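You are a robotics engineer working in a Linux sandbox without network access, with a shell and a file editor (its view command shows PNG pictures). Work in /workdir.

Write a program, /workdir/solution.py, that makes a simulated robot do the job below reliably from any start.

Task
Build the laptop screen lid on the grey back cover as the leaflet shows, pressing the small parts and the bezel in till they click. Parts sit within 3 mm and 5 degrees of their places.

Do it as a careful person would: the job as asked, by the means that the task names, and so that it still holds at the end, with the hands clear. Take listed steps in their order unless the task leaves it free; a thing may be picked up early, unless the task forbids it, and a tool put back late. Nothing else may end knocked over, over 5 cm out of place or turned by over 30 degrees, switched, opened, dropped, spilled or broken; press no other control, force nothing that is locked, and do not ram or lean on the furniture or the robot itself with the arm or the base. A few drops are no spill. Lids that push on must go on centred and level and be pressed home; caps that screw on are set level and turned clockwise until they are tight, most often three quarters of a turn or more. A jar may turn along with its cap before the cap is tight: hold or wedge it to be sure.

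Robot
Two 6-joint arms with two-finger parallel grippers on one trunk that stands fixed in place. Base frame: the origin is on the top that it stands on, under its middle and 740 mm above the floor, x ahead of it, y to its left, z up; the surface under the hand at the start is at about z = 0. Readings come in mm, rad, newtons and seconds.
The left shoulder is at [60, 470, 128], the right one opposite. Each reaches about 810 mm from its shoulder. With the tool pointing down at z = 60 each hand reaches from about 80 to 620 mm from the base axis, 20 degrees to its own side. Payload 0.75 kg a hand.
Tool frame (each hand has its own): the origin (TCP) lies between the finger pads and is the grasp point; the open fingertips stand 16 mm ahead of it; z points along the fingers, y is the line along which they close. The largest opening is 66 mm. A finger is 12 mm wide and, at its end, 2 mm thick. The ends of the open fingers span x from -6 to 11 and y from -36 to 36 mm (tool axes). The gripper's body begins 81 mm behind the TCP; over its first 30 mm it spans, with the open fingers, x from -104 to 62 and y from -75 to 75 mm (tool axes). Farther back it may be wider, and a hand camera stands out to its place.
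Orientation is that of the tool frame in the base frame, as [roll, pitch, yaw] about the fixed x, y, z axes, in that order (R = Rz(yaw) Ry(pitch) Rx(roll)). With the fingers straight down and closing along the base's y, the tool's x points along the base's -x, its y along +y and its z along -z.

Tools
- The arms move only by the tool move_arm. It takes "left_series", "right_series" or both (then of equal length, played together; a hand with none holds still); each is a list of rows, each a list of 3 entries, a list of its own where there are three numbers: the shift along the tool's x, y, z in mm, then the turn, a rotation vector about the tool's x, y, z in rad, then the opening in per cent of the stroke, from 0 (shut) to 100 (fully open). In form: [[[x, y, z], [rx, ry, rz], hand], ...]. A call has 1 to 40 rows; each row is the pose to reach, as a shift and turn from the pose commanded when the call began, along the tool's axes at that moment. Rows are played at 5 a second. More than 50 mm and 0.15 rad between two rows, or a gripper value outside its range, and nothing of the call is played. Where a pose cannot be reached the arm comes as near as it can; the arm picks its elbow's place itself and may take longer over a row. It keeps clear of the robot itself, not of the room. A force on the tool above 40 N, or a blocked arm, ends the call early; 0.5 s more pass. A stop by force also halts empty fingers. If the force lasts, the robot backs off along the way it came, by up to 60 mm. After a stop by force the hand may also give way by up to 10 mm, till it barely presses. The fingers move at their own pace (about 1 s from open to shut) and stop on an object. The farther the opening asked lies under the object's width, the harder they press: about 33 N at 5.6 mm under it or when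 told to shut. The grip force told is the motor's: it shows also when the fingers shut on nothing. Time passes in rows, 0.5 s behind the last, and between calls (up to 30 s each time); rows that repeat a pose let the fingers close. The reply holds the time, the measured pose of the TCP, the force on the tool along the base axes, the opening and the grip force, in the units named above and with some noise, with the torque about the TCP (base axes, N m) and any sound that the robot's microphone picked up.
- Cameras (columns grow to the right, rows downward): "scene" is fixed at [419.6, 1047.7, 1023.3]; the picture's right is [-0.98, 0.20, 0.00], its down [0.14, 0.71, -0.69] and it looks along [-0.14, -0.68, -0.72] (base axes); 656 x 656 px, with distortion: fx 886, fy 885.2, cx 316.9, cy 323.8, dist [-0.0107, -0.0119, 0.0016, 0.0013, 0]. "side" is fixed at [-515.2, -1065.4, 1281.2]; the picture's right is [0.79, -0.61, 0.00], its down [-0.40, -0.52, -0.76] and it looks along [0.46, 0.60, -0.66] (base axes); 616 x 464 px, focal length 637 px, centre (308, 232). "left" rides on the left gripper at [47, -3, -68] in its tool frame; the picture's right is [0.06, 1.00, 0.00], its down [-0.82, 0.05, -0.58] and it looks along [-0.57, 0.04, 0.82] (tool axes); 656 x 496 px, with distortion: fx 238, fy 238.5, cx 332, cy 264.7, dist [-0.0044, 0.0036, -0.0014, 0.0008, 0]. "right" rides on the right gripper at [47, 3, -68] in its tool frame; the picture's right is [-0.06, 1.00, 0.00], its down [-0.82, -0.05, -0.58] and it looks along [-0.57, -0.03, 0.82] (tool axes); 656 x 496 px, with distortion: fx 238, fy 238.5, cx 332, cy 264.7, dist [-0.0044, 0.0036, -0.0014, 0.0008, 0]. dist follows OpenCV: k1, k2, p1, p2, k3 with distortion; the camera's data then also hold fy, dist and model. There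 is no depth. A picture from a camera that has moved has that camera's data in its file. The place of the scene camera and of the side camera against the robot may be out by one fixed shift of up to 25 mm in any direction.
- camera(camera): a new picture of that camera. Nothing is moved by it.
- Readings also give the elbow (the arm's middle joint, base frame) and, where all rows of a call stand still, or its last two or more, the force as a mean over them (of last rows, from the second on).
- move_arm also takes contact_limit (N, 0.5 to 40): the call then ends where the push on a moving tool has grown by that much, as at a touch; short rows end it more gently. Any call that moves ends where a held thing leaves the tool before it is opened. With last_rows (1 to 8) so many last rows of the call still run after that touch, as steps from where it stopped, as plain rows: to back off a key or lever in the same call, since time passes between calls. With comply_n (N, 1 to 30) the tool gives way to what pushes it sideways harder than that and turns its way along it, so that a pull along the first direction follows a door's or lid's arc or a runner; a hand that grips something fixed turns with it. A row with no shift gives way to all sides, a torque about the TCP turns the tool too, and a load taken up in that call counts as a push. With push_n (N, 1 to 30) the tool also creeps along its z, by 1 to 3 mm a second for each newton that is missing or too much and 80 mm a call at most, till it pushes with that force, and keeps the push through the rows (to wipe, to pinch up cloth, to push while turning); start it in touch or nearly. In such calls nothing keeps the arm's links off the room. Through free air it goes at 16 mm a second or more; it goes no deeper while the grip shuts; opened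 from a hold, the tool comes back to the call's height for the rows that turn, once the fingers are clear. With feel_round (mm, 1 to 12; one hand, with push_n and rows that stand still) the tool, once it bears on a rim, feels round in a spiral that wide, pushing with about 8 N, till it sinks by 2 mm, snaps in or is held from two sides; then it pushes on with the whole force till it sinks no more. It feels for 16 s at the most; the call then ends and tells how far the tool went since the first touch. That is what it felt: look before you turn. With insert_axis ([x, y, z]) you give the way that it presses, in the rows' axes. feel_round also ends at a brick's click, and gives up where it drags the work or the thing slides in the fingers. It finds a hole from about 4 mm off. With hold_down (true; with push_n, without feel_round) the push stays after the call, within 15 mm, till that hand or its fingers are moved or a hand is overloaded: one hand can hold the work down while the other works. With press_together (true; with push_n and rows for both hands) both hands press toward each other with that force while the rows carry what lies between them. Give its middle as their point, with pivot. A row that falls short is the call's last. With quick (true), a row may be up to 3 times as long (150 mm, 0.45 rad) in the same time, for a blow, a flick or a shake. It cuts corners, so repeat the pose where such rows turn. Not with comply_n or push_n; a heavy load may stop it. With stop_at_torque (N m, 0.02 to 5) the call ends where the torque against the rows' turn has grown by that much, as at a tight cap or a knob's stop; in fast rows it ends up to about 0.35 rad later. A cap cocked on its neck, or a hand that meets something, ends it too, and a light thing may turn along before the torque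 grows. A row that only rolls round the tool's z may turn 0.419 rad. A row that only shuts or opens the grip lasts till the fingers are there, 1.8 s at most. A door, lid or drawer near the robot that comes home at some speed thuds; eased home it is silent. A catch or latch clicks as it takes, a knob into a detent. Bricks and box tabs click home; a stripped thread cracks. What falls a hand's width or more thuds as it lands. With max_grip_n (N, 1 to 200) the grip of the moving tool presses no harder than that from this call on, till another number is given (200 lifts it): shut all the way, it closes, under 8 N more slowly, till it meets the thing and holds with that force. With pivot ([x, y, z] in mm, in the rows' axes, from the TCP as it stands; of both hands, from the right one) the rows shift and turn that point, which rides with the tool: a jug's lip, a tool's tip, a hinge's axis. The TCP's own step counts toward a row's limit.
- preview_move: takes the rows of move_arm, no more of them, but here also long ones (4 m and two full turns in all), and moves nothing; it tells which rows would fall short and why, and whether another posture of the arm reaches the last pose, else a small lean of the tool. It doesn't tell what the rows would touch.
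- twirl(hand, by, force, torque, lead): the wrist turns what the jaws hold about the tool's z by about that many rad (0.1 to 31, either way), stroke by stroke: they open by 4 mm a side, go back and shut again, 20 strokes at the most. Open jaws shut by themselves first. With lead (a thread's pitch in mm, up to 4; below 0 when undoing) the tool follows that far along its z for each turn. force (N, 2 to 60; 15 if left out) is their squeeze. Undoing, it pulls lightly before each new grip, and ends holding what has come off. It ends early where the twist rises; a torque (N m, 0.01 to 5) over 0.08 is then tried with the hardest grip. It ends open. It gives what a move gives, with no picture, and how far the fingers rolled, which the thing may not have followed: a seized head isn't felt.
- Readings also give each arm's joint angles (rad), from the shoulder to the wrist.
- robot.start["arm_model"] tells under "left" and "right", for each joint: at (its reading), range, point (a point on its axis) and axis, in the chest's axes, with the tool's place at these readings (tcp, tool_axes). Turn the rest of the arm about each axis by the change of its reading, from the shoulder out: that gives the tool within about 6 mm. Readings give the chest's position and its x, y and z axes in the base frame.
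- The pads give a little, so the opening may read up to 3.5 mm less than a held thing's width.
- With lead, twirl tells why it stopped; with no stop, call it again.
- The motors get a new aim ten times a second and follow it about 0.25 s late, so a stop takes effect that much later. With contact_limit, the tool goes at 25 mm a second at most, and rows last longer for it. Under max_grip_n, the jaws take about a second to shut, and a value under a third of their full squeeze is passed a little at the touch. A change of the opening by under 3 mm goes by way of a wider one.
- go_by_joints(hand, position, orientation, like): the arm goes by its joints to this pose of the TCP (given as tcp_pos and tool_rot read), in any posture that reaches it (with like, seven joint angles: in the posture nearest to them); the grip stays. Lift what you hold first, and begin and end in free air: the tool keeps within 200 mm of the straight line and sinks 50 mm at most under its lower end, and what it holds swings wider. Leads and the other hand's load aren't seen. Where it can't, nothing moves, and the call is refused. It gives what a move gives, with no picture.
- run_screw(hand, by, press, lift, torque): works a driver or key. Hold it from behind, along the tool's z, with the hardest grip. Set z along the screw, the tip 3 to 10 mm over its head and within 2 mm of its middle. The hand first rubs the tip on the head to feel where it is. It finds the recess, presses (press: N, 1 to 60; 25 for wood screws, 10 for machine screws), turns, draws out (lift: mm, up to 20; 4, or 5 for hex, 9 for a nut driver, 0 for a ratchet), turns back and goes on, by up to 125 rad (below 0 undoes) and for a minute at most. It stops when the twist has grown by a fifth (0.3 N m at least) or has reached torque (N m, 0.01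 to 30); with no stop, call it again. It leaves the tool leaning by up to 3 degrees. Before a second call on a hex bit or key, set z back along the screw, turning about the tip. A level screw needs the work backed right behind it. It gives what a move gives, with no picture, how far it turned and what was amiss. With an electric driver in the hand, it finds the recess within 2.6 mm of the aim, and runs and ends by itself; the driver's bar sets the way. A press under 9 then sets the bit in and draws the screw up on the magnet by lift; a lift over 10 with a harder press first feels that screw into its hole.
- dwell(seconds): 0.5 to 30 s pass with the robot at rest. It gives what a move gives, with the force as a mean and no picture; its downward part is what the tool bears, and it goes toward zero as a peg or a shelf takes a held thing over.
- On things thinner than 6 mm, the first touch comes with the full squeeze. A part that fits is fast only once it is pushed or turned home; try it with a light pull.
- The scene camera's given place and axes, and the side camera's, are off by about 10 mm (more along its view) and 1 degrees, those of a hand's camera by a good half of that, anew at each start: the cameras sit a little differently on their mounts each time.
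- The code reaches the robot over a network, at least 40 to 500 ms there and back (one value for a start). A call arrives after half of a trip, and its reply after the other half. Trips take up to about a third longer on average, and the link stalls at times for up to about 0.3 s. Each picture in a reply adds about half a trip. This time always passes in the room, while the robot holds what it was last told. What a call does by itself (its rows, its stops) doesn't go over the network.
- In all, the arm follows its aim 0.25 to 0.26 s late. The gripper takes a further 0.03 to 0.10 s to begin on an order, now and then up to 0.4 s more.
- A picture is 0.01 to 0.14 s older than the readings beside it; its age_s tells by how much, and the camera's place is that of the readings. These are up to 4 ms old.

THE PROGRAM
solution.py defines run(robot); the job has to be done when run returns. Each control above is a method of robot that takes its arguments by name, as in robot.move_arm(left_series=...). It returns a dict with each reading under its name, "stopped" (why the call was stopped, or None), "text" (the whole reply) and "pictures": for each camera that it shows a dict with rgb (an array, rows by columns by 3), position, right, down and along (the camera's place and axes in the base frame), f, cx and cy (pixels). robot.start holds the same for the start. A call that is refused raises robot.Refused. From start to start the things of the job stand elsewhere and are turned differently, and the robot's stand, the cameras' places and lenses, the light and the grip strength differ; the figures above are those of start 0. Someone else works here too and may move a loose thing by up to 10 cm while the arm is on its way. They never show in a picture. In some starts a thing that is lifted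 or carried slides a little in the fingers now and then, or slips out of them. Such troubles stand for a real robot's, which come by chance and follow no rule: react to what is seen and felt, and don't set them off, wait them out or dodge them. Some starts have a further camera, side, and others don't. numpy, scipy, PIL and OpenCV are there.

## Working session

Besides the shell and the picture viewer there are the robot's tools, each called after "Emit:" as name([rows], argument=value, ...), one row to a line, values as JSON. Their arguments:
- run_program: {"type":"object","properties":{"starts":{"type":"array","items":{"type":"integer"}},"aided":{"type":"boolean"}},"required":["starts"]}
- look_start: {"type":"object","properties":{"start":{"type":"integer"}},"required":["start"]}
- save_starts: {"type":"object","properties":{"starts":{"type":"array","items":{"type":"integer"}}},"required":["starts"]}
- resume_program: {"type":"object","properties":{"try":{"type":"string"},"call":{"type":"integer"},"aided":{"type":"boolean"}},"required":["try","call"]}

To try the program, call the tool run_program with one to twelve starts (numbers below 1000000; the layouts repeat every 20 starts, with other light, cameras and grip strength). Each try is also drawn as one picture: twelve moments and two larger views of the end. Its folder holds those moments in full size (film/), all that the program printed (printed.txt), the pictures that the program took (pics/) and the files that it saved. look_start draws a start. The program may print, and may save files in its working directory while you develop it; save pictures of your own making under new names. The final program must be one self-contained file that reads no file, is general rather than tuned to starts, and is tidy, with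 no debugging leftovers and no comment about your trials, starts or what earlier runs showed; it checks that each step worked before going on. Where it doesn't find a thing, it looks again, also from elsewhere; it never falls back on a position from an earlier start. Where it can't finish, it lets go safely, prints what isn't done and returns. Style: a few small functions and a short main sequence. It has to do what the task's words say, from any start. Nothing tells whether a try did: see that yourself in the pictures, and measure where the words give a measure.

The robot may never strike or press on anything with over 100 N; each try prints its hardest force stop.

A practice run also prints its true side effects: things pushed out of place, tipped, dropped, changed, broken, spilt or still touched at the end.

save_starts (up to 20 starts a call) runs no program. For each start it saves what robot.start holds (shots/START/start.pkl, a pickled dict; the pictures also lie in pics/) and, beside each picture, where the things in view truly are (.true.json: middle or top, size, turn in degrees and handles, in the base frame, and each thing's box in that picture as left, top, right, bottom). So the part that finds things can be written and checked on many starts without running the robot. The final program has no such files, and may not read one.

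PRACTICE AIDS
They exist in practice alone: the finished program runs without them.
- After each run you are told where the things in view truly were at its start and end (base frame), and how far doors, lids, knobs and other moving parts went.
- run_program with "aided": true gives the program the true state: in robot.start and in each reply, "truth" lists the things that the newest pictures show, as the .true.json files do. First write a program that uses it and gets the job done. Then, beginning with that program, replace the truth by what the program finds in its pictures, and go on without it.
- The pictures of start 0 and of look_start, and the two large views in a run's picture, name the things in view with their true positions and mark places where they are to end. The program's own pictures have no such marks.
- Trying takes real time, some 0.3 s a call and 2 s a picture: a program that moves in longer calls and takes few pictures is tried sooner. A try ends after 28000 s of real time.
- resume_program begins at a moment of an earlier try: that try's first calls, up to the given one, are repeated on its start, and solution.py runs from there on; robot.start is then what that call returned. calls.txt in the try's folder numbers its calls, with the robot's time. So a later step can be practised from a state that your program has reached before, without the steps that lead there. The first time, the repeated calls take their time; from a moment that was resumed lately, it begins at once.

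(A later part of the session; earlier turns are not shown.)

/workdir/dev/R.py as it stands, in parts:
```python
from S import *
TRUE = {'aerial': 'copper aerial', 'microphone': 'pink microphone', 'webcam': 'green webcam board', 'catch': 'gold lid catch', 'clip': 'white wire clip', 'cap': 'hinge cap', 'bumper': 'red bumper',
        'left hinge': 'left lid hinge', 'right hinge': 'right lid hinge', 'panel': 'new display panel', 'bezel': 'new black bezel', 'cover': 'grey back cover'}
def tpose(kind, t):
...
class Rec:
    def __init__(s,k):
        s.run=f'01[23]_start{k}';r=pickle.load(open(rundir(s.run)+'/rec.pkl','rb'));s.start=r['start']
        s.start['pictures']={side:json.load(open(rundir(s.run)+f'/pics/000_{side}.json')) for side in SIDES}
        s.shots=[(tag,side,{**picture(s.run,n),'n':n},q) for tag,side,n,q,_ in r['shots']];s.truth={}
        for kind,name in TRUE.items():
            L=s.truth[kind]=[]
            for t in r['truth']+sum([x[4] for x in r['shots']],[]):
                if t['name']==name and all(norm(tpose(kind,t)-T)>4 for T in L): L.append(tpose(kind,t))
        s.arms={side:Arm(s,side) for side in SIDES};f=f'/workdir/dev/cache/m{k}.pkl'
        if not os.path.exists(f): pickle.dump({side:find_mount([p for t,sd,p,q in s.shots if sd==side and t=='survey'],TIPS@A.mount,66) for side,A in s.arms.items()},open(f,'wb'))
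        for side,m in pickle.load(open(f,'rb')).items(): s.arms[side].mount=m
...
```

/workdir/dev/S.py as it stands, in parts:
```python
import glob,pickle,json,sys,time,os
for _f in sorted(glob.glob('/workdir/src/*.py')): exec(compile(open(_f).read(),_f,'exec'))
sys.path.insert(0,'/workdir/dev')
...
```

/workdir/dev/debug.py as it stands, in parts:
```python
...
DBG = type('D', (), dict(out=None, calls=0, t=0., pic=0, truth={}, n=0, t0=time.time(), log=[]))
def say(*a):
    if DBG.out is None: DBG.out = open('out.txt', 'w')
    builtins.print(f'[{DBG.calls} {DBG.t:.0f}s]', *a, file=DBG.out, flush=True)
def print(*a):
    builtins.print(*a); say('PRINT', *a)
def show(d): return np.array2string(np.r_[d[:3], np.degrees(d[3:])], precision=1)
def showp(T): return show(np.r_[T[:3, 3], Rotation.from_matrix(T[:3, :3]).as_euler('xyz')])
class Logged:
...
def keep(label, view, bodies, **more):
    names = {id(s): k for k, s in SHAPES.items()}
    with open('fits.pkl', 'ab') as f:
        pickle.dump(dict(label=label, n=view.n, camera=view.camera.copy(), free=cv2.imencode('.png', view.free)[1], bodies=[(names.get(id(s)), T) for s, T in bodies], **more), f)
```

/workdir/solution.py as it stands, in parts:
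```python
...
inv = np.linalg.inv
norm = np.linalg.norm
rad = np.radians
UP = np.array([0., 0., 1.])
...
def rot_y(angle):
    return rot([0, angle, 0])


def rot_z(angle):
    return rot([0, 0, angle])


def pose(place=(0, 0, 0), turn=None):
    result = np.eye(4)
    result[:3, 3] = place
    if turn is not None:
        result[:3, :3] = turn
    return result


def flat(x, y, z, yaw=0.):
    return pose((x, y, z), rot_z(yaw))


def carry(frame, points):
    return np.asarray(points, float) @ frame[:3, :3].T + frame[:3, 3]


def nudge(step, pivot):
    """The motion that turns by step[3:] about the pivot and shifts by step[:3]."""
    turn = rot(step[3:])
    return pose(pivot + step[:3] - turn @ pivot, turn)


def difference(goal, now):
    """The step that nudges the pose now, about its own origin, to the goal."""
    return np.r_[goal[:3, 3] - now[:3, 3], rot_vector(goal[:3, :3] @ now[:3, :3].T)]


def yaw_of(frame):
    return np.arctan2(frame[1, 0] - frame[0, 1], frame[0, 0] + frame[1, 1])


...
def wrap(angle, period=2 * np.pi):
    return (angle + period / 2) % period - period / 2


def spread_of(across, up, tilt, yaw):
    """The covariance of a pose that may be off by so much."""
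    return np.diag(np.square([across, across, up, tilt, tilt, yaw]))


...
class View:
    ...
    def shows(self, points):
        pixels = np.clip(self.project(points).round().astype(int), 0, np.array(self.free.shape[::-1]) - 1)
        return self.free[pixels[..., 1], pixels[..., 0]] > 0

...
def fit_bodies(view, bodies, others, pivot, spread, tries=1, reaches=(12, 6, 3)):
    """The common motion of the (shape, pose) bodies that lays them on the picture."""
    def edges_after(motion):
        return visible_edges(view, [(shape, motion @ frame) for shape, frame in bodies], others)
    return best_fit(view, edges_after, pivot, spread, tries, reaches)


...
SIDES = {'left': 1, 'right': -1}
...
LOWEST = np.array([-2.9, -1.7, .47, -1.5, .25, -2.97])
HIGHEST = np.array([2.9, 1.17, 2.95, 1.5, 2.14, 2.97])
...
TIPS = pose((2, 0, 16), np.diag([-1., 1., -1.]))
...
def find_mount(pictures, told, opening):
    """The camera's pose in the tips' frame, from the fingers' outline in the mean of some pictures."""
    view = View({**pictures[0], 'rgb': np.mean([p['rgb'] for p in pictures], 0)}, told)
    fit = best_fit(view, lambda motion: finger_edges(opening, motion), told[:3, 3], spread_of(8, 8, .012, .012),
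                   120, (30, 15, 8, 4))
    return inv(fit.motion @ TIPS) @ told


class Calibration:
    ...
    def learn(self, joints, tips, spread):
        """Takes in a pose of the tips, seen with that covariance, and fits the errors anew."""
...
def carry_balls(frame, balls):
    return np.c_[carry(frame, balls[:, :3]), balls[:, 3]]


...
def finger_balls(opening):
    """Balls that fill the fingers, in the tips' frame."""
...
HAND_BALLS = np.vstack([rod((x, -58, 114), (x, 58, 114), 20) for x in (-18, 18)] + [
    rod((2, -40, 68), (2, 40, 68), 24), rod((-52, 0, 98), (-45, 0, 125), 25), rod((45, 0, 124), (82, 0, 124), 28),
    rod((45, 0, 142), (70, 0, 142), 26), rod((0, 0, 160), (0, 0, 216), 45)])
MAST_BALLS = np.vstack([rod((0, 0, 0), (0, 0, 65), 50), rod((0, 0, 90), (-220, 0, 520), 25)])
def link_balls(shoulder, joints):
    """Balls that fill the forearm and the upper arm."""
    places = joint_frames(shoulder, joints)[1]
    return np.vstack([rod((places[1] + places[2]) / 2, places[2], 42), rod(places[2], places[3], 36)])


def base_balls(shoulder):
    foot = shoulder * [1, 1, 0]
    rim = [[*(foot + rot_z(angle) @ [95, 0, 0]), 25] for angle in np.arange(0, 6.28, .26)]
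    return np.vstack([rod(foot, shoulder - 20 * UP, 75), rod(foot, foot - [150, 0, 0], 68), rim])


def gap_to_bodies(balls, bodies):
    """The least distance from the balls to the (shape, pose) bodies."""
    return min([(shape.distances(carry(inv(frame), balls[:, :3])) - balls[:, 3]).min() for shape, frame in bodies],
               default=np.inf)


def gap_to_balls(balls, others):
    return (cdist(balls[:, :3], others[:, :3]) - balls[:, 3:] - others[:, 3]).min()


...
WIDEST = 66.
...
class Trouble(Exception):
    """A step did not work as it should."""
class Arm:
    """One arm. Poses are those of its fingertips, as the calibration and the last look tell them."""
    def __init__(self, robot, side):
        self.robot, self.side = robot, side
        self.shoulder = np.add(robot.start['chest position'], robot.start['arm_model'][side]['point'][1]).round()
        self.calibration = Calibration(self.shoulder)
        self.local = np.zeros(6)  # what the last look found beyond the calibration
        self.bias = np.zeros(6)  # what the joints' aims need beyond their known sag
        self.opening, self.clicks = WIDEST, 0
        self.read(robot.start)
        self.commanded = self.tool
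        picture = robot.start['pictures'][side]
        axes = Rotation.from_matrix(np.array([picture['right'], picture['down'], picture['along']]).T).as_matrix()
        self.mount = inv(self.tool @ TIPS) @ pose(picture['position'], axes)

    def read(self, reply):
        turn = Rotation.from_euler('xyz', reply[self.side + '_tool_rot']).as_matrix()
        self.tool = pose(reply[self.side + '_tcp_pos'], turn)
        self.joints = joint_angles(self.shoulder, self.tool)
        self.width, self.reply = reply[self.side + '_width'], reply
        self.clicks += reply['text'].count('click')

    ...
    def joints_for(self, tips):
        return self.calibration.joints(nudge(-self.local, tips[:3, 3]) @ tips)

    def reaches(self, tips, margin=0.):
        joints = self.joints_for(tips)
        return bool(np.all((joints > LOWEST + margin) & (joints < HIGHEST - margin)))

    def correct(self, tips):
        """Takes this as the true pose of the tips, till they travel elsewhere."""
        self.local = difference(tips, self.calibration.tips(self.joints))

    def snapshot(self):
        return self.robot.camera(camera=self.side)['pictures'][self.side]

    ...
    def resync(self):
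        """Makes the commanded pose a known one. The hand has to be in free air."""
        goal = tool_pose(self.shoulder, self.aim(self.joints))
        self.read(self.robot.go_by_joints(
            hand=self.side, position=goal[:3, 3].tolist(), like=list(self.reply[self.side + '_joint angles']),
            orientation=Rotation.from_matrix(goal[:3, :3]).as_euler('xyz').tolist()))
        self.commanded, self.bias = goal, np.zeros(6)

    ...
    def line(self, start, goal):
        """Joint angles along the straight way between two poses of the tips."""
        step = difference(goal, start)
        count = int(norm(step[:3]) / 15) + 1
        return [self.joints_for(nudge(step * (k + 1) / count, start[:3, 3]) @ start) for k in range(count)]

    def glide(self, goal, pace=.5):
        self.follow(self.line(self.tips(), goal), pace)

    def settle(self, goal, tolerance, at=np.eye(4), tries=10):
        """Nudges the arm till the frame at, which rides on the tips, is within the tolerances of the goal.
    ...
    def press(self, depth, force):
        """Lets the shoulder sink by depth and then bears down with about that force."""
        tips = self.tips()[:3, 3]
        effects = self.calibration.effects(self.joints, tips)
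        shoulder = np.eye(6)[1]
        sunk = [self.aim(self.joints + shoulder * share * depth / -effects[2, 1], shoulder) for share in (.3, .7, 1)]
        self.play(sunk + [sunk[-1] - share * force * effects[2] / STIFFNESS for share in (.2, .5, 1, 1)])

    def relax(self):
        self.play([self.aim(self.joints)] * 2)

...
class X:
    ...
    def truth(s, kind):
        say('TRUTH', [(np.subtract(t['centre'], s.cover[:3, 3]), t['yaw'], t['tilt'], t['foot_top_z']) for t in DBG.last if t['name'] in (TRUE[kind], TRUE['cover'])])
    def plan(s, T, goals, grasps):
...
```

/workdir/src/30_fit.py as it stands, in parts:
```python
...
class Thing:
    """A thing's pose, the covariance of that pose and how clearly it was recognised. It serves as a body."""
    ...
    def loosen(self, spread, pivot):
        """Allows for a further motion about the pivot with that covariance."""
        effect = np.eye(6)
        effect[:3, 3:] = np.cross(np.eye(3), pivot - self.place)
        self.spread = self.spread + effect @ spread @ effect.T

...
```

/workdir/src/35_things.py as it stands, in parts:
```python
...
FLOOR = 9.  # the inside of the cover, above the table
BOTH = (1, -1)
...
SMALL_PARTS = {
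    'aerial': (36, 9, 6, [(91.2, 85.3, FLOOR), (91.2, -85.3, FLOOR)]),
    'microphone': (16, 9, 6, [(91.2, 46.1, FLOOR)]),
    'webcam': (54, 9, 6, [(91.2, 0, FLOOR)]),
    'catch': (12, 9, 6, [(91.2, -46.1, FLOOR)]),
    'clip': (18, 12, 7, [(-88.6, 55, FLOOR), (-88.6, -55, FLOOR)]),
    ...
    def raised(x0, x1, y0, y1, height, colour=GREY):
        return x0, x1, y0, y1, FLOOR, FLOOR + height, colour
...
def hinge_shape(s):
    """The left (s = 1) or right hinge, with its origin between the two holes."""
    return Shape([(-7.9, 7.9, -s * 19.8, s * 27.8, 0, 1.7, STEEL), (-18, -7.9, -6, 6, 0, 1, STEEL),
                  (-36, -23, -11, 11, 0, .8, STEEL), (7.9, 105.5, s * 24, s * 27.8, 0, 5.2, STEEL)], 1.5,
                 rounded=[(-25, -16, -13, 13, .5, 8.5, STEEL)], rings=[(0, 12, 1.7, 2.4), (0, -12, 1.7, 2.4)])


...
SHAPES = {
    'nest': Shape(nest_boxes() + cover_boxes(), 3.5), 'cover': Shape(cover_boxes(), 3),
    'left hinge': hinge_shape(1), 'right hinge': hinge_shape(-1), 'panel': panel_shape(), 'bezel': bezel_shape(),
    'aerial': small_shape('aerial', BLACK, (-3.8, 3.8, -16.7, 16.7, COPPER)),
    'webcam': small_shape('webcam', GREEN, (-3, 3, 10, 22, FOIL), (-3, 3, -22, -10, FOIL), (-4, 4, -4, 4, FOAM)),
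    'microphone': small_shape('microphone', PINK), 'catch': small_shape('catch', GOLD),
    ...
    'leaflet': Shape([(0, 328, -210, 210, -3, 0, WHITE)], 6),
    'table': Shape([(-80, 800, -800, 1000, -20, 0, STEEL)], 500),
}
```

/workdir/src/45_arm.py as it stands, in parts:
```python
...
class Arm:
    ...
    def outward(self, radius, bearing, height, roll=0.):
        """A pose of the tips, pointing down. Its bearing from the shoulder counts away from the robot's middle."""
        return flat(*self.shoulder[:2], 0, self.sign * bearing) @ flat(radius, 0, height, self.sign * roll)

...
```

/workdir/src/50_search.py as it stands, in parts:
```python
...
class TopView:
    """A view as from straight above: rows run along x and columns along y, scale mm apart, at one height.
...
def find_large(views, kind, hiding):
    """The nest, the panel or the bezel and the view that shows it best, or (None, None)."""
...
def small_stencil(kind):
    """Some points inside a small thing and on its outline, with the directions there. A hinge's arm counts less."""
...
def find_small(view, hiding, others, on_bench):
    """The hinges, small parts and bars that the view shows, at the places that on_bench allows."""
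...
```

```bash
cd /workdir && cat > src/60_bench.py <<'EOF'
# ---------------------------------------------------------------- what is known of the bench

LARGE = ('panel', 'bezel')


def overlap(one, other):
    """Whether two sightings claim the same room."""
    if norm(one.place - other.place) > 220:
        return False
    return any((a.gaps(carry(b.pose, small_stencil(b.kind)[0])) < 2).mean() > .25 or
               (a.kind == b.kind and norm(a.place - b.place) < 14) for a, b in ((one, other), (other, one)))


class Bench:
    """The two arms and the things round them. The nest, as it was first seen, fixes the frame for all."""

    def __init__(self, robot):
        self.sounds = collections.Counter()
        self.arms = [Arm(robot, side, self.sounds) for side in SIDES]
        self.nest = self.hold = None
        self.loose, self.built, self.scenery = [], [], []
        self.clues = []  # places worth a look when something is missing
        self.strange = np.zeros((0, 4))  # balls over things that are no part of the job

    def other(self, arm):
        return self.arms[arm is self.arms[0]]

    def snaps(self):
        return self.sounds['snap'] + self.sounds['click'] - self.sounds['pop']

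    def sightings(self, *kinds):
        return sorted((thing for thing in self.loose if thing.kind in kinds), key=lambda thing: -thing.clarity)

    def things(self, but=None):
        return [thing for thing in [self.nest] + self.built + self.loose + self.scenery if thing not in (None, but)]

    def bodies(self):
        return self.things() + [(SHAPES['mat'], self.nest.pose)]

    def pillars(self):
        return np.vstack([MAST_BALLS, self.strange] + [base_balls(arm.shoulder) for arm in self.arms])

    def holds_place(self, places):
        """Whether things of the job can lie at these places."""
        beside_nest = abs(carry(inv(self.nest.pose), places)[..., :2] + [50, 0]) < [350, 580]
        clear = [norm(places[..., :2] - arm.shoulder[:2], axis=-1) > 118 for arm in self.arms]
        return beside_nest.all(-1) & np.all(clear, 0) & (norm(places[..., :2], axis=-1) > 50) & (places[..., 0] > -30)

    def get_bearings(self, arm, view, joints, doubt=1., tries=1):
        """Where the tips were in the view, by the lid in it, or None. The arm's calibration learns from it."""
        tips, lid = view.camera @ inv(arm.mount), [self.nest] + self.built
        spread = spread_of(2, 1, .008, .008) * doubt ** 2
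        fit = fit_bodies(view, lid, [body for body in self.bodies() if body not in lid], tips[:3, 3], spread, tries,
                         (20, 10, 5, 3) if doubt > 1 else (12, 6, 3))
        #> note_fix(self, arm, view, fit, tips)
        if fit.score < .5 or fit.support < 50:
            return None
        if fit.support > 140:
            arm.calibration.learn(joints, inv(fit.motion) @ tips, inv(inv(fit.spread) - .9 * inv(spread)))
        return inv(fit.motion) @ tips

    def look(self, arm, sure=False):
        """A new view from the hand, with the hand's pose put right by the lid. With sure, the lid has to show."""
        view = arm.view()
        if self.hold:
            self.hold.follow()
        tips = self.get_bearings(arm, view, arm.joints, 1, 3 if sure else 1)
        if tips is None and sure:
            tips = self.get_bearings(arm, view, arm.joints, 2, 12)
            if tips is None:
                raise Trouble('the lid does not show as it should')
        if tips is not None:
            arm.correct(tips)
            view.camera = tips @ arm.mount
        if self.hold:
            self.hold.follow()
        return view

    def check_large(self, view):
        """Follows the loose panel and bezel in the view, and forgets one that has gone from its place."""
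        for thing in self.sightings(*LARGE):
            thing.loosen(spread_of(2.5, 1, .006, .006), view.camera[:3, 3])
            fit = thing.measure(view, self.bodies(), 3, least=.5)
            if 0 < fit.score < .3 and fit.support > 80 * fit.score:
                self.forget(thing)

    def notice(self, views):
        """Takes in the things that the views show. Of sightings that claim the same room, the clearest stays."""
        for kind in LARGE:
            if not any(thing.kind == kind for thing in self.things()):
                self.loose += filter(None, find_large([v for v in views if v.camera[2, 3] > 160], kind, self.scenery)[:1])
        large = [thing for thing in self.things() if thing.kind in LARGE]
        hiding, fresh = [self.nest] + self.built + self.scenery + large, []
        for view in views:
            fresh += find_small(view, hiding, large, self.holds_place)
        fresh.sort(key=lambda thing: -thing.clarity)
        for thing in self.sightings(*LOOKS):
            again = next((new for new in fresh if new.kind == thing.kind and overlap(new, thing)), None)
            if again:
                thing.pose, thing.spread, thing.clarity = again.pose, again.spread, max(thing.clarity, again.clarity)
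        kept = []
        for thing in sorted(self.sightings(*LOOKS) + fresh, key=lambda thing: -thing.clarity):
            if not any(overlap(thing, other) for other in kept):
                kept.append(thing)
        self.loose = self.sightings(*LARGE) + kept
        #> note_loose(self, views)

    def forget(self, thing):
        self.loose.remove(thing)
        self.clues.append(thing.place)

    def clearance(self, arm, path):
        """How near the hand and its load come to anything along a path of joint angles."""
        riding, load = np.vstack([finger_balls(round(arm.opening))[::2], HAND_BALLS]), None
        if self.hold and self.hold.arm is arm:
            load = self.hold.thing
            points = carry(self.hold.grip @ inv(load.pose), load.points(60))
            riding = np.vstack([riding, np.c_[points, .04 * norm(points, axis=1)]])
        other = self.other(arm)
        pillars, things = np.vstack([self.pillars(), carry_balls(other.tips(), HAND_BALLS)]), self.things(load)
        gaps = []
        for joints in path:
            balls = carry_balls(arm.tips(joints), riding)
            gaps += [gap_to_bodies(balls, things), gap_to_balls(balls, pillars)]
        return min(gaps)

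    def travel(self, arm, goal, pace=1.):
        """Takes the tips to the goal: up, round the shoulder as low as is safe, and down."""
        arm.local = np.zeros(6)
        start, ways = arm.tips(), []
        for height, radius in ((45, None), (65, None), (45, 380), (65, 380), (105, None), (105, 380), (170, 330)):
            first, last = (pose(UP * max(height - end[2, 3], 0)) @ end for end in (start, goal))
            swing = arm.swing(first, last, radius)
            ways.append((self.clearance(arm, swing) - len(ways) / 2, arm.line(start, first) + swing + arm.line(last, goal)))
            if ways[-1][0] > 16:
                break
        #> say('travel', arm.side, showp(goal), np.round([way[0] for way in ways]))
        arm.follow(max(ways, key=lambda way: way[0])[1], pace)

    def park(self, arm):
        rest = arm.outward(215, 0, 200)
        if norm(arm.tips()[:3, 3] - rest[:3, 3]) > 60:
            self.travel(arm, rest @ flat(0, 0, 0, np.clip(-arm.joints[5], -1.6, 1.6)))

    def go(self, arm, goal, pace=1.):
        self.park(self.other(arm))
        self.travel(arm, goal, pace)
EOF
cat > src/65_survey.py <<'EOF'
# ---------------------------------------------------------------- looking round

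# radius, height and bearings (degrees) of the tips for a look over the bench
SURVEY = ((215, 212, (-25, -85)), (365, 212, (-85, -50, -15)), (500, 190, (5, -22, -48, -75)))
# places over the nest (y toward the arm's side), yaw and lean (degrees) from which an arm is calibrated
CALIBRATION_POSES = ((-20, 60, 170, 0, 15), (-30, 110, 130, -80, 0), (40, 100, 90, -160, 10), (-70, 20, 90, 0, -10),
                     (0, 80, 110, 70, 10))


def sweep(bench, arm, offset=0., roll=0.):
    """Pictures of the arm's side of the bench, each with its joint angles."""
    shots = []
    arm.opening = WIDEST
    for radius, height, bearings in SURVEY:
        for bearing in bearings:
            bench.go(arm, arm.outward(radius, rad(bearing + offset), height, roll))
            shots.append((arm.snapshot(), arm.joints))
    return shots


def find_nest(bench, arm, shots):
    """Finds the nest in the arm's pictures, with more from higher up if need be, and sets the arm's frame by it."""
    for further in ((380, -60, 270, 1), (440, -70, 230, -.7), (450, -45, 230, -1.5), None):
        ahead = [(arm.view(*shot), shot[1]) for shot in shots if abs(arm.tips(shot[1])[1, 3]) < 220]
        views = [view for view, _ in ahead]
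        nest, view = find_large(views, 'nest', list(filter(None, find_large(views, 'panel', [])[:1])))
        if nest:
            bench.nest = bench.nest or Thing('nest', flat(*nest.place[:2], 0, yaw_of(nest.pose)))
            joints = dict(ahead)[view]
            return arm.calibration.learn(joints, bench.nest.pose @ inv(nest.pose) @ arm.tips(joints), spread_of(4, 3, .015, .005))
        if further:
            bench.go(arm, arm.outward(further[0], rad(further[1]), *further[2:]))
            shots.append((arm.snapshot(), arm.joints))
    raise Trouble('the back cover was not found')


def calibrate(bench, arm, shots=()):
    """Looks at the nest from several sides to learn the arm's errors, and uses earlier shots too."""
    close = []
    for x, y, z, yaw, lean in CALIBRATION_POSES:
        turn = rot_z(rad(arm.sign * yaw)) @ rot_y(rad(lean))
        poses = (bench.nest.pose @ pose((x, arm.sign * (y + nearer), z), turn) for nearer in range(0, 200, 25))
        for tips in itertools.islice((tips for tips in poses if arm.reaches(tips, .1)), 1):
            bench.go(arm, tips)
            close.append((arm.snapshot(), arm.joints))
    for doubt, tries, used in ((3, 10, close), (1, 2, close + list(shots))):
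        for picture, joints in used:
            view = arm.view(picture, joints)
            bench.check_large(view)
            bench.get_bearings(arm, view, joints, doubt, tries)


def find_leaflet(bench, views):
    """The leaflet leans behind the nest. The hands keep off it, and its pictures are not taken for parts."""
    leaflet = Thing('leaflet', bench.nest.pose @ pose((190, 0, 0), rot_y(rad(-54))), spread_of(12, 2, .01, .03))
    for view in sorted(views, key=lambda view: -view.shows(leaflet.points()).sum())[:3]:
        leaflet.measure(view, [], 8, (16, 8, 4))
        leaflet.loosen(spread_of(3, 1, .005, .005), leaflet.place)
    bench.scenery = [leaflet]


def get_to_know(bench):
    """Looks over the bench with both arms, calibrates them on the nest and notes what lies about."""
    shots = {}
    for arm in bench.arms:
        arm.resync()
    for arm in bench.arms:
        shots[arm] = sweep(bench, arm)
        arm.mount = find_mount([picture for picture, _ in shots[arm]], TIPS @ arm.mount, arm.width)
        find_nest(bench, arm, shots[arm])
        if not bench.sightings('panel'):
            bench.loose += filter(None, find_large([arm.view(*shot) for shot in shots[arm]], 'panel', [])[:1])
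        calibrate(bench, arm, shots[arm])
    views = [arm.view(*shot) for arm in bench.arms for shot in shots[arm]]
    find_leaflet(bench, views)
    bench.notice(views)


def view_from_above(bench, place, height=230., number=0):
    """A view down on the place by the arm that gets the best one; each number looks from another side."""
    options = []
    for arm, roll, lean in itertools.product(bench.arms, (0, 1.3, -1.3, 2.6, -2.6), (0, .3, -.3)):
        bearing = np.arctan2(*(place - arm.shoulder)[1::-1])
        turn = rot_z(bearing + roll) @ rot_y(lean)
        eye = place * [1, 1, 0] + turn @ rot_y(-.2) @ UP * height
        tips = arm.calibration.tips(np.clip(arm.joints_for(pose(eye - turn @ arm.mount[:3, 3], turn)), LOWEST + .1, HIGHEST - .1))
        cost = norm((tips @ arm.mount)[:3, 3] - eye) / 15 + norm(place - arm.shoulder) / 200 + 3 * abs(lean)
        cost += abs(roll - (0, 1.3, -1.3)[number % 3]) + max(25 - bench.clearance(arm, [arm.joints_for(tips)]), 0)
        options.append((cost, arm, tips))
    _, arm, tips = min(options, key=lambda option: option[0])
    arm.opening = WIDEST
    bench.go(arm, tips)
    view = bench.look(arm)
    bench.check_large(view)
    return view


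def follow_clues(bench, kind):
    """Looks where things lay before, the latest first, till one of that kind is seen."""
    while bench.clues and not bench.sightings(kind):
        place = bench.clues.pop()
        for number in range(3):
            if not bench.sightings(kind):
                bench.notice([view_from_above(bench, place, 300 if kind in LARGE else 250, number)])


def look_everywhere(bench, kind, roll):
    for arm in bench.arms:
        if not bench.sightings(kind):
            views = [arm.view(*shot) for shot in sweep(bench, arm, 8, roll)]
            for view in views:
                bench.check_large(view)
            bench.notice(views)
EOF
cat > src/70_plan.py <<'EOF'
# ---------------------------------------------------------------- planning a move

Move = collections.namedtuple('Move', 'cost arm grasp width goal')
HOVER = 40.  # how high over a thing the hand stops to look at it
ROOM = 6.  # how far each finger stands off a thing before it grips


def level_grasps(kind):
    """The ways to hold a thing: the tips' pose in its frame, its width there and a cost."""
    if 'hinge' in kind:
        return [(flat(-20.5, 0, 2.5, np.pi), 26, 0), (flat(-20.5, 0, 2.5), 26, 1)]
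    if kind == 'panel':
        return [(flat(3, s * 85.3, 7, yaw), 2, 0) for s in BOTH for yaw in (0, np.pi)]
    if kind == 'bezel':
        return [(flat(-86, 0, 6, s * np.pi / 2), 33, 0) for s in BOTH]
    length, width, height, _ = SMALL_PARTS[kind]
    by_the_ends = [(flat(0, 0, height - 3.4, yaw), length, 1.5) for yaw in (0, np.pi)]
    return by_the_ends + [(flat(0, 0, height - 3.4, s * np.pi / 2), width, 0) for s in BOTH if kind != 'cap']


def grasps(kind):
    """The level grasps, and the same with the hand leaning, which reaches farther."""
    for (grasp, width, cost), lean in itertools.product(level_grasps(kind), (0, 10, -10, 20, -20, 30, -30, 38)):
        leaning = grasp @ pose((0, 0, 4 * abs(np.sin(rad(lean)))), rot_y(rad(lean)))
        yield leaning, width, cost + (lean / (22 if lean > 0 else 15)) ** 2


def reach_cost(arm, tips):
    if not all(arm.reaches(pose(UP * height) @ tips, .05) for height in (0, HOVER)):
        return np.inf
    joints = arm.joints_for(tips)
    return 6 * max(LOWEST[2] + .5 - joints[2], 0) + 3 * max(abs(joints[5]) - 2.6, 0)


def crowding_cost(bench, arm, tips, opening, things):
    """A cost that grows as the fingers and the hand come near the things and the robot's own mast and feet."""
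    fingers, hand = carry_balls(tips, finger_balls(round(opening))), carry_balls(tips, HAND_BALLS)
    pillars = bench.pillars()
    near = min(gap_to_bodies(fingers, things), gap_to_balls(fingers, pillars) - 4)
    far = min(gap_to_bodies(hand, things), gap_to_balls(hand, pillars),
              gap_to_balls(link_balls(arm.shoulder, arm.joints_for(tips)), MAST_BALLS))
    return (max(6 - near, 0) / 2) ** 2 + (max(20 - far, 0) / 6) ** 2


def plan_move(bench, thing, goals, arms=None):
    """The cheapest way to take the thing to one of the (pose, cost) goals, or None."""
    best = Move(40, None, None, None, None)
    for arm, (grasp, width, cost) in itertools.product(arms or bench.arms, grasps(thing.kind)):
        cost += reach_cost(arm, thing.pose @ grasp)
        if cost < best.cost:
            cost += crowding_cost(bench, arm, thing.pose @ grasp, min(width + 2 * ROOM, WIDEST), bench.things(thing))
        for goal, goal_cost in goals:
            if cost + goal_cost < best.cost and cost + goal_cost + reach_cost(arm, goal @ grasp) < best.cost:
                total = cost + goal_cost + reach_cost(arm, goal @ grasp)
                total += crowding_cost(bench, arm, goal @ grasp, width, bench.scenery)
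                best = min(best, Move(total, arm, grasp, width, goal), key=lambda move: move.cost)
    return best if best.arm else None


def thing_on_top(bench, thing, move):
    """The loose panel or bezel, if it lies over the thing or leaves the fingers no room."""
    for large in bench.sightings(*LARGE):
        if large is not thing and (thing.kind not in LARGE or large.place[2] > thing.place[2]):
            if large.gaps(thing.points(100)).min() < 2:
                return large
            if move and thing.kind not in LARGE:
                fingers = finger_balls(round(min(move.width + 2 * ROOM, WIDEST)))
                if gap_to_bodies(carry_balls(thing.pose @ move.grasp, fingers), [large]) < 1.5:
                    return large
    return None


def spots_aside(bench, thing, centre, span, keep_off):
    """(pose, cost) goals round the centre where the thing keeps off the others and off the (points, weight) given."""
    pillars = bench.pillars()
    feet = [carry(flat(x, y, 0, angle), (radius, 0, 0)) for x, y, z, radius in pillars[pillars[:, 2] < 1]
            for angle in np.arange(0, 6.2, 1.05) if norm((x, y) - centre[:2]) < 400]
    lid = carry(bench.nest.pose, np.mgrid[-128:113:8j, -155:155:12j, 0:1].reshape(3, -1).T)
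    groups = keep_off + [(np.vstack([lid] + feet + [other.points(100) for other in bench.scenery]), 30)]
    groups += [(other.points(60 if other.kind in LARGE else 12), 10 if other.kind in LARGE else 2)
               for other in bench.loose if other is not thing and not ('bar' in other.kind and thing.kind == 'bezel')]
    near = 1.5 * span + norm(thing.shape.size) / 2 + 30
    groups = [(points[norm((points - centre)[:, :2], axis=1) < near], weight) for points, weight in groups]
    points, weights = zip(*[group for group in groups if len(group[0])])
    starts, points = np.cumsum([0] + [len(group) for group in points[:-1]]), np.vstack(points)
    spots = []
    for yaw in yaw_of(bench.nest.pose) + rad(np.arange(0, 360, 30)):
        turned = []
        for shift in itertools.product(np.linspace(-span, span, 19), repeat=2):
            spot = Thing(thing.kind, flat(*(centre[:2] + shift), centre[2], yaw))
            crowding = np.maximum(1 - np.minimum.reduceat(spot.gaps(points), starts) / 28, 0) ** 2
            turned.append((spot.pose, crowding @ weights + norm(shift) / 150 + abs(wrap(yaw - yaw_of(thing.pose))) / 3))
        spots += sorted(turned, key=lambda spot: spot[1])[:4]
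    return spots
EOF
cat > src/80_handling.py <<'EOF'
# ---------------------------------------------------------------- picking, putting and pressing

# How a kind is put in: the height over its seat where it is lined up, the height where it first
# touches, and the forces with which it is pressed, one after the other, till it snaps.
Seating = collections.namedtuple('Seating', 'hover touch forces')
SEATINGS = collections.defaultdict(lambda: Seating(4.5, 1.3, (0, 3, 6, 10, 13)), {
    'left hinge': Seating(8, 4.5, (0, 1.5)), 'right hinge': Seating(8, 4.5, (0, 1.5)),
    'panel': Seating(7, 1.5, (0, 3)), 'bezel': Seating(7, 1, (0, 3)),
    'cap': Seating(9, 3, (0, 2, 4)), 'bumper': Seating(8.5, 4.5, (0, 3, 6, 10))})


class Hold:
    """A thing between the fingers of an arm."""

    def __init__(self, move, thing):
        self.arm, self.grasp, self.width, self.thing, self.origin = move.arm, move.grasp, move.width, thing, thing.pose
        grip = inv(self.arm.tips()) @ thing.pose
        # the closing fingers centre the thing and square it up
        held = grip @ move.grasp
        squaring = np.cross(held[:3, 1], [0, 1, 0]) * (thing.kind not in LARGE)
        self.grip = nudge(np.r_[0, -held[1, 3], 0, squaring], held[:3, 3]) @ grip

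    def follow(self):
        self.thing.pose = self.arm.tips() @ self.grip

    def check(self):
        if self.arm.width < max(self.width - 3.5, .35):
            raise Trouble(f'the {self.thing.kind} is not in the fingers')

    def measure(self, bench, views, doubt=1.):
        """Sees in the views how the thing sits in the fingers now."""
        self.check()
        self.follow()
        self.thing.spread = spread_of(.1, .1, .001, .001)
        give = spread_of(1.5, .5, .03, .012) if self.thing.kind in LARGE else spread_of(1, .3, .03, .03)
        self.thing.loosen(give * doubt ** 2, self.arm.tips()[:3, 3])
        scores = [self.thing.measure(view, bench.bodies(), round(3 * doubt)).score for view in views]
        self.grip = inv(self.arm.tips()) @ self.thing.pose
        if scores[0] < .45 and doubt < 3:
            self.measure(bench, views, 4)


def find_again(bench, arm, thing, first):
    """Measures the thing from where the hand is now. It may have been moved since it was last seen."""
    view = bench.look(arm)
    bench.check_large(view)
    if thing.kind not in LARGE:
        if first:
            bench.notice([view])
        thing.spread = spread_of(4 if first else 2, .5, .01, .05)
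        if thing in bench.loose and thing.measure(view, bench.bodies(), 4 if first else 2).score < .4:
            bench.forget(thing)
    if thing not in bench.loose:
        raise Trouble(f'the {thing.kind} is not where it was seen')


def pick(bench, thing, move):
    """Grips the thing that the hand hovers over, and lifts it."""
    arm, tolerance = move.arm, [1, 1, .7, .02, .02, .02]
    arm.opening = min(move.width + 2 * ROOM, WIDEST)
    arm.glide(pose(UP * 3) @ thing.pose @ move.grasp, .3)
    arm.settle(thing.pose @ move.grasp, np.multiply(tolerance, 2), tries=3)
    find_again(bench, arm, thing, False)
    arm.settle(thing.pose @ move.grasp, tolerance, tries=6)
    #> say('at grasp', show(difference(thing.pose @ move.grasp, arm.tips())), 'bias', arm.bias * 1e3)
    if norm(difference(thing.pose @ move.grasp, arm.tips())[:3] / [3, 3, 1.6]) > 1:
        raise Trouble(f'the fingers did not get down beside the {thing.kind}')
    bench.hold = Hold(move, thing)
    arm.grip(0)
    #> say('width', arm.width)
    bench.hold.check()
    arm.glide(pose(UP * 28) @ arm.tips(), .2)
    bench.hold.measure(bench, [bench.look(arm)], 2)
    #> note_truth(bench, thing)


def carry_over(bench, goal, height):
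    hold = bench.hold
    bench.travel(hold.arm, pose(UP * height) @ goal @ inv(hold.grip), .45 if hold.thing.kind in LARGE else .8)
    hold.check()


def let_go(bench):
    """Takes the push off, opens the fingers a little and lifts them clear."""
    arm = bench.hold.arm
    arm.relax()
    bench.hold.follow()
    arm.grip(bench.hold.width + 6)
    bench.hold = None
    arm.glide(pose(UP * 32) @ arm.tips(), .3)


def lower(bench, goal, forces):
    """Lets the held thing down to the goal, and presses harder and harder till it snaps."""
    hold, snaps = bench.hold, bench.snaps()
    depth = (hold.arm.tips() @ hold.grip @ hold.grasp)[2, 3] - (goal @ hold.grasp)[2, 3]
    for force in forces:
        hold.arm.press(max(depth, 0), force)
        #> say('press', force, show(difference(hold.arm.tips() @ hold.grip, goal)), hold.arm.reply[hold.arm.side + '_force'], hold.arm.width)
        depth = 0
        if bench.snaps() > snaps:
            break


def put_down(bench, goal):
    """Sets the held thing down anywhere on the bench."""
    hold = bench.hold
    carry_over(bench, goal, 25)
    hold.arm.glide(pose(UP * 7) @ goal @ inv(hold.grip), .25)
    lower(bench, goal, (0, 2))
    let_go(bench)
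    hold.thing.spread = spread_of(3, 3, .03, .03)
    if hold.thing.kind in LARGE:
        bench.check_large(bench.look(hold.arm))


def side_view_pose(bench, arm):
    """A pose from which the free hand sees its own end of the lid."""
    turn = bench.nest.pose[:3, :3] @ rot_z(-arm.sign * np.pi / 2) @ rot_y(rad(-25))
    eye = carry(bench.nest.pose, (0, arm.sign * 135, 10)) + turn @ rot_y(rad(-15)) @ UP * 190
    return pose(eye - turn @ arm.mount[:3, 3], turn)


def line_up(bench, goal):
    """Brings the held thing over its seat, by looking and nudging in turn. For a large one both cameras look."""
    hold, large = bench.hold, bench.hold.thing.kind in LARGE
    arm, seating = hold.arm, SEATINGS[hold.thing.kind]
    tolerance = np.array([.7, .7, 1.5, .014, .014, .005] if large else [.6, .6, 1.4, .03, .03, .02])
    carry_over(bench, goal, 25)
    if large:
        bench.other(arm).opening = WIDEST
        bench.travel(bench.other(arm), side_view_pose(bench, bench.other(arm)))
    for number in range(7):
        hold.measure(bench, [bench.look(each, True) for each in [arm] + [bench.other(arm)] * large], 1 if number else 2)
        over = arm.raised(pose(UP * seating.touch) @ goal @ inv(hold.grip), seating.hover - seating.touch) @ hold.grip
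        miss = abs(difference(over, hold.thing.pose) / tolerance).max()
        #> say('miss', show(difference(over, hold.thing.pose))); note_truth(bench, hold.thing)
        if miss < 1 + number ** 2 / 25:
            return
        if number == 0:
            arm.glide(pose(UP * 2) @ over @ inv(hold.grip), .3)
        arm.settle(over, .7 * tolerance, hold.grip, 6)
    raise Trouble(f'the {hold.thing.kind} could not be lined up')


def press_on(bench, point, forces):
    """Presses on a point of the lid with the shut fingertips, harder and harder till something snaps."""
    options = []
    for arm, yaw, lean in itertools.product(bench.arms, np.arange(4) * np.pi / 2, (0, .2, -.2, .4, -.4)):
        tips = pose(point + UP * 5 * abs(lean), bench.nest.pose[:3, :3] @ rot_z(yaw) @ rot_y(lean))
        cost = reach_cost(arm, tips) + 5 * abs(lean) + norm(arm.joints_for(tips) - arm.joints) / 2
        options.append((cost + crowding_cost(bench, arm, tips, 0, bench.scenery), arm, tips))
    _, arm, tips = min(options, key=lambda option: option[0])
    arm.opening, snaps = 0, bench.snaps()
    bench.go(arm, pose(UP * 18) @ tips)
    bench.look(arm)
    arm.settle(arm.raised(tips, 8), [1.5, 1.5, 2.5, .04, .04, .06], tries=5)
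    depth = arm.tips()[2, 3] - tips[2, 3]
    for force in forces:
        arm.press(max(depth, 0), force)
        #> say('poke', carry(inv(bench.nest.pose), point), force, show(difference(arm.tips(), tips)), arm.reply[arm.side + '_force'])
        depth = 0
        if bench.snaps() > snaps:
            break
    arm.relax()
    arm.glide(pose(UP * 28) @ arm.tips())
    return arm


def back_off(bench):
    """After a trouble: sets down what is still held, and takes the hands up from the work."""
    hold = bench.hold
    if hold and hold.arm.width > max(hold.width - 3.5, .35):
        hold.follow()
        if hold.thing.place[2] > 10:
            put_down(bench, hold.origin)
        else:
            let_go(bench)
    elif hold:
        hold.follow()
        bench.forget(hold.thing)
        bench.hold = None
    for arm in bench.arms:
        if arm.tips()[2, 3] < 40:
            arm.glide(pose(UP * 35) @ arm.tips())
EOF
cat > src/90_job.py <<'EOF'
# ---------------------------------------------------------------- the job

ORDER = ('left hinge', 'right hinge', 'aerial', 'aerial', 'microphone', 'webcam', 'catch', 'clip', 'clip',
         'panel', 'bezel', 'cap', 'cap', 'bumper', 'bumper')
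SEATS = {'left hinge': [(-88.6, 112.2, FLOOR)], 'right hinge': [(-88.6, -112.2, FLOOR)],
         'panel': [(3, 0, FLOOR + 3)], 'bezel': [(0, 0, FLOOR - .7)],
         **{kind: part[3] for kind, part in SMALL_PARTS.items()}}
BEZEL_CATCHES = [(-86, 0), (-86, -60), (-86, -130), (-40, -137), (40, -137), (89, -105), (89, -50),
                 (89, 10), (89, 50), (89, 105), (40, 137), (-40, 137), (-86, 130), (-86, 60)]


def approach(bench, thing, goals):
    """Plans the thing's move, hovers over it and plans again with what is seen from there."""
    move = plan_move(bench, thing, goals)
    for _ in range(3):
        if not move or thing_on_top(bench, thing, move):
            break
        #> say('== move', thing.kind, move.arm.side, round(move.cost, 1), 'grasp', showp(move.grasp), 'from', showp(thing.pose), 'to', showp(move.goal))
        move.arm.opening = min(move.width + 26, WIDEST)
        bench.go(move.arm, pose(UP * HOVER) @ thing.pose @ move.grasp)
        find_again(bench, move.arm, thing, True)
        hovering, move = move.arm, plan_move(bench, thing, goals, [move.arm])
        if move and norm(difference(pose(UP * HOVER) @ thing.pose @ move.grasp, hovering.tips()) * [1, 1, 1, 50, 50, 50]) < 30:
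            break
    return move


def set_aside(bench, thing, goals):
    move = approach(bench, thing, goals)
    if not move:
        raise Trouble(f'the {thing.kind} cannot be set aside')
    pick(bench, thing, move)
    put_down(bench, move.goal)


def clear_away(bench, large, points):
    """Moves the loose panel to a bare place beside the work, or shifts the bezel till the points are uncovered."""
    was = large.place
    if large.kind == 'bezel':
        goals = spots_aside(bench, large, np.r_[was[:2], 8], 105, [(group, 12 / len(points)) for group in points])
    else:
        arm = min(bench.arms, key=lambda arm: arm.sign * sum(bezel.place[1] for bezel in bench.sightings('bezel')))
        centre = bench.nest.place + [0, arm.sign * 560, 0]
        tops = [TopView(view_from_above(bench, centre + [x, 0, 0], 300), 5, 1.5, []) for x in (-110, 90)]
        clutter = np.unique(np.vstack([top.places[top.clutter()] for top in tops]) // 15, axis=0) * 15 + 7.5
        clutter = clutter[large.gaps(clutter) > 20]
        strange = np.unique(clutter[~bench.holds_place(clutter)] // 30, axis=0) * 30
        bench.strange = np.c_[strange + [15, 15, 45], np.full(len(strange), 20)]
        goals = spots_aside(bench, large, centre, 120, [(clutter, 10)])
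    set_aside(bench, large, goals)
    bench.clues.append(was)


def find(bench, kind):
    """The clearest sighting of a kind. If there is none it looks again, also under the panel and the bezel."""
    follow_clues(bench, kind)
    for cover_up, roll in (('panel', .9), ('bezel', -.9)):
        for large in bench.sightings(cover_up):
            if not bench.sightings(kind) and not (cover_up == 'panel' and len(bench.strange)):
                clear_away(bench, large, large.points(30)[:, None])
                follow_clues(bench, kind)
        look_everywhere(bench, kind, roll)
    if not bench.sightings(kind):
        raise Trouble(f'no {kind} was found')
    return bench.sightings(kind)[0]


def free_seats(bench, kind):
    """The (pose, cost) goals that are still open to a kind; small parts go in either way round."""
    seats = [bench.nest.pose @ pose(seat) for seat in SEATS[kind]]
    return [(seat @ flat(0, 0, 0, yaw), 0) for seat in seats for yaw in ((0, np.pi) if kind in SMALL_PARTS else (0,))
            if not any(thing.kind == kind and norm(thing.place - seat[:3, 3]) < 20 for thing in bench.built)]


def sits_in(bench, arm, thing, goal):
    """Looks whether the thing, just let go, lies in its seat."""
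    view = bench.look(arm, True)
    thing.pose, thing.spread = goal, spread_of(1.5, 2, .03, .03)
    score = thing.measure(view, bench.bodies(), 6).score
    miss = difference(thing.pose, goal)
    #> say('SITS', thing.kind, round(score, 2), show(miss)); note_truth(bench, thing)
    return score > .4 and norm(miss[:2]) < 2.5 and abs(miss[5]) < rad(4) and (miss[2] < 2 or 'hinge' not in thing.kind)


def seat(bench, goal):
    """Puts the held thing into its seat, presses it home and checks that it is."""
    arm, thing, snaps = bench.hold.arm, bench.hold.thing, bench.snaps()
    line_up(bench, goal)
    lower(bench, goal, SEATINGS[thing.kind].forces)
    let_go(bench)
    if not sits_in(bench, arm, thing, goal) and not (bench.snaps() > snaps and thing.kind in SMALL_PARTS):
        raise Trouble(f'the {thing.kind} does not sit in its seat')
    if thing.kind in SMALL_PARTS and bench.snaps() <= snaps:
        press_on(bench, goal[:3, 3] + UP * thing.shape.size[2], SEATINGS[thing.kind].forces)
        if bench.snaps() <= snaps:
            raise Trouble(f'the {thing.kind} did not click')
    thing.pose = goal
    bench.loose.remove(thing)
    bench.built.append(thing)


def work_on(bench, kind):
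    """One step toward fitting a thing of that kind: clears the way, hands it across, or fits it."""
    for large in bench.sightings(*LARGE):
        if large.kind != kind and bench.nest.gaps(large.points(200)).min() < 15:
            return clear_away(bench, large, [bench.nest.points()])
    thing = find(bench, kind)
    move = approach(bench, thing, free_seats(bench, kind))
    large = thing_on_top(bench, thing, move)
    if large:
        clear_away(bench, large, [thing.points()])
    elif move:
        pick(bench, thing, move)
        seat(bench, move.goal)
    else:
        between_arms = np.r_[bench.nest.place[0] - 170, 0, 0]
        set_aside(bench, thing, spots_aside(bench, thing, between_arms, 70, []))


def fit(bench, kind):
    """Fits one thing of that kind, starting afresh after each trouble. Tells whether it is in."""
    count = len(bench.built)
    for _ in range(8):
        try:
            work_on(bench, kind)
        except Trouble as trouble:
            print(f'{kind}: {trouble}')
            back_off(bench)
        if len(bench.built) > count:
            return True
    return False


def press_bezel(bench):
    for x, y in BEZEL_CATCHES:
        press_on(bench, carry(bench.nest.pose, (x, y, 17.3)), (1, 5, 10))
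        #> note_truth(bench, bench.built[-1])


def run(robot):
    #> robot = Logged(robot)
    bench = Bench(robot)
    #> DBG.bench = bench
    try:
        get_to_know(bench)
        for kind in ORDER:
            #> say('=====', kind); checkpoint(bench)
            if not fit(bench, kind):
                break
            if kind == 'bezel':
                press_bezel(bench)
        for arm in bench.arms:
            bench.park(arm)
    except (Trouble, robot.Refused) as trouble:
        print(trouble)
    #> except Exception: print(traceback.format_exc())
    if len(bench.built) < len(ORDER):
        print('not fitted:', ', '.join(ORDER[len(bench.built):]))
    #> finish(bench)
EOF
sed -i "s/'table': Shape(\[(-80, 800, -800, 1000, -20, 0, STEEL)\], 500),/'mat': Shape([(-140, 140, -200, 200, -1, 0, MAT)], 100),/; s/ 'cover': Shape(cover_boxes(), 3),//" src/35_things.py
cat > dev/build.sh <<'EOF'
#!/bin/bash
# build.sh            -> final solution.py (debug lines '#> ' stripped)
# build.sh dev [more] -> debug lines on, dev/debug.py and more files appended
cd /workdir; python3 - "$@" <<'PY'
import sys,glob,re
dev=sys.argv[1:2]==['dev']
parts=[open(f).read().strip('\n') for f in sorted(glob.glob('src/*.py'))+(['dev/debug.py']+sys.argv[2:])*dev]
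s='\n\n\n'.join(parts)+'\n'
s=s.replace('#> ','') if dev else re.sub(r'(?m)^ *#> .*\n','',s)
compile(s,'solution.py','exec');open('solution.py','w').write(s);print(s.count('\n'),'lines')
PY
EOF
cat >> dev/debug.py <<'EOF'
TRUE = {'aerial': 'copper aerial', 'microphone': 'pink microphone', 'webcam': 'green webcam board', 'catch': 'gold lid catch', 'clip': 'white wire clip', 'cap': 'hinge cap', 'bumper': 'red bumper',
        'left hinge': 'left lid hinge', 'right hinge': 'right lid hinge', 'panel': 'new display panel', 'bezel': 'new black bezel', 'cover': 'grey back cover'}
def tpose(kind, t):
    T = flat(*t['centre'][:2], t['foot_top_z'][0], rad(t['yaw'] + 90))
    return T @ pose((-35, -4 if 'left' in kind else 4, 0)) if 'hinge' in kind else T
def true_cover():
    if not hasattr(DBG, 'cover') and TRUE['cover'] in DBG.truth: DBG.cover = flat(*DBG.truth[TRUE['cover']][0]['centre'][:2], 0)
    return getattr(DBG, 'cover', None)
def rel(T): return inv(DBG.bench.nest.pose) @ T if DBG.bench.nest else T
def note_measure(thing, view, fit, before):
    if fit.support > 0:
        say(' see', thing.kind, view.n, f'{fit.score:.2f}/{fit.support:.0f}', show(difference(fit.motion @ before, before)), showp(rel(thing.pose))); keep(thing.kind, view, [(thing.shape, fit.motion @ before)])
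def note_fix(bench, arm, view, fit, tips):
    if fit.support > 0:
        say(' fix', arm.side, view.n, f'{fit.score:.2f}/{fit.support:.0f}', show(difference(inv(fit.motion) @ tips, tips)))
        keep('fix', view, [(t.shape, fit.motion @ t.pose) for t in [bench.nest] + bench.built], joints=arm.joints, side=arm.side, others=[(t.kind, t.pose) for t in bench.loose])
def note_truth(bench, thing):
    if true_cover() is None: return
    L = [(inv(true_cover()) @ tpose(thing.kind, t), t) for t in DBG.last if t['name'] == TRUE[thing.kind]]
    if L:
        T, t = min(L, key=lambda e: norm((e[0] - rel(thing.pose))[:3, 3]))
        say(' TRUE', thing.kind, showp(T), 'tilt', t['tilt'], t['foot_top_z'], 'est-true', (rel(thing.pose) - T)[:3, 3], 'cover', [np.subtract(u['centre'][:2], DBG.cover[:2, 3]) for u in DBG.last if u['name'] == TRUE['cover']])
def note_loose(bench, views):
    def err(t):
        if true_cover() is None or t.kind not in TRUE: return ''
        return '~%.0f' % min([norm((inv(true_cover()) @ tpose(t.kind, u) - rel(t.pose))[:2, 3]) for u in DBG.truth.get(TRUE[t.kind], [])], default=-1)
    say('loose', [v.n for v in views][:3], '; '.join(f'{t.kind} {rel(t.pose)[0, 3]:.0f},{rel(t.pose)[1, 3]:.0f} {t.clarity:.1f}{err(t)}' for t in sorted(bench.loose, key=lambda t: t.kind)))
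    for v in views: keep('loose', v, [tuple(t) for t in bench.loose + bench.scenery])
def checkpoint(bench):
    th = lambda L: [(t.kind, t.pose, t.spread, t.clarity) for t in L]
    with open('check.pkl', 'ab') as f:
        pickle.dump(dict(call=DBG.calls, t=DBG.t, cover=true_cover(), nest=bench.nest.pose, loose=th(bench.loose), built=th(bench.built), scenery=th(bench.scenery),
                         rest={k: v for k, v in vars(bench).items() if k not in ('arms', 'nest', 'hold', 'loose', 'built', 'scenery')},
                         arms=[dict({k: v for k, v in vars(a).items() if k in ('local', 'bias', 'opening', 'commanded', 'mount', 'tool', 'joints', 'width')}, errors=a.calibration.errors, samples=a.calibration.samples) for a in bench.arms]), f)
def finish(bench):
    say('END', dict(bench.sounds), 'real', round(time.time() - DBG.t0), 'cpu', round(time.process_time()))
EOF
sed -i "s/Arm(s,side) for/Arm(s,side,collections.Counter()) for/" dev/R.py; ./dev/build.sh dev
```

```text
1702 lines
```

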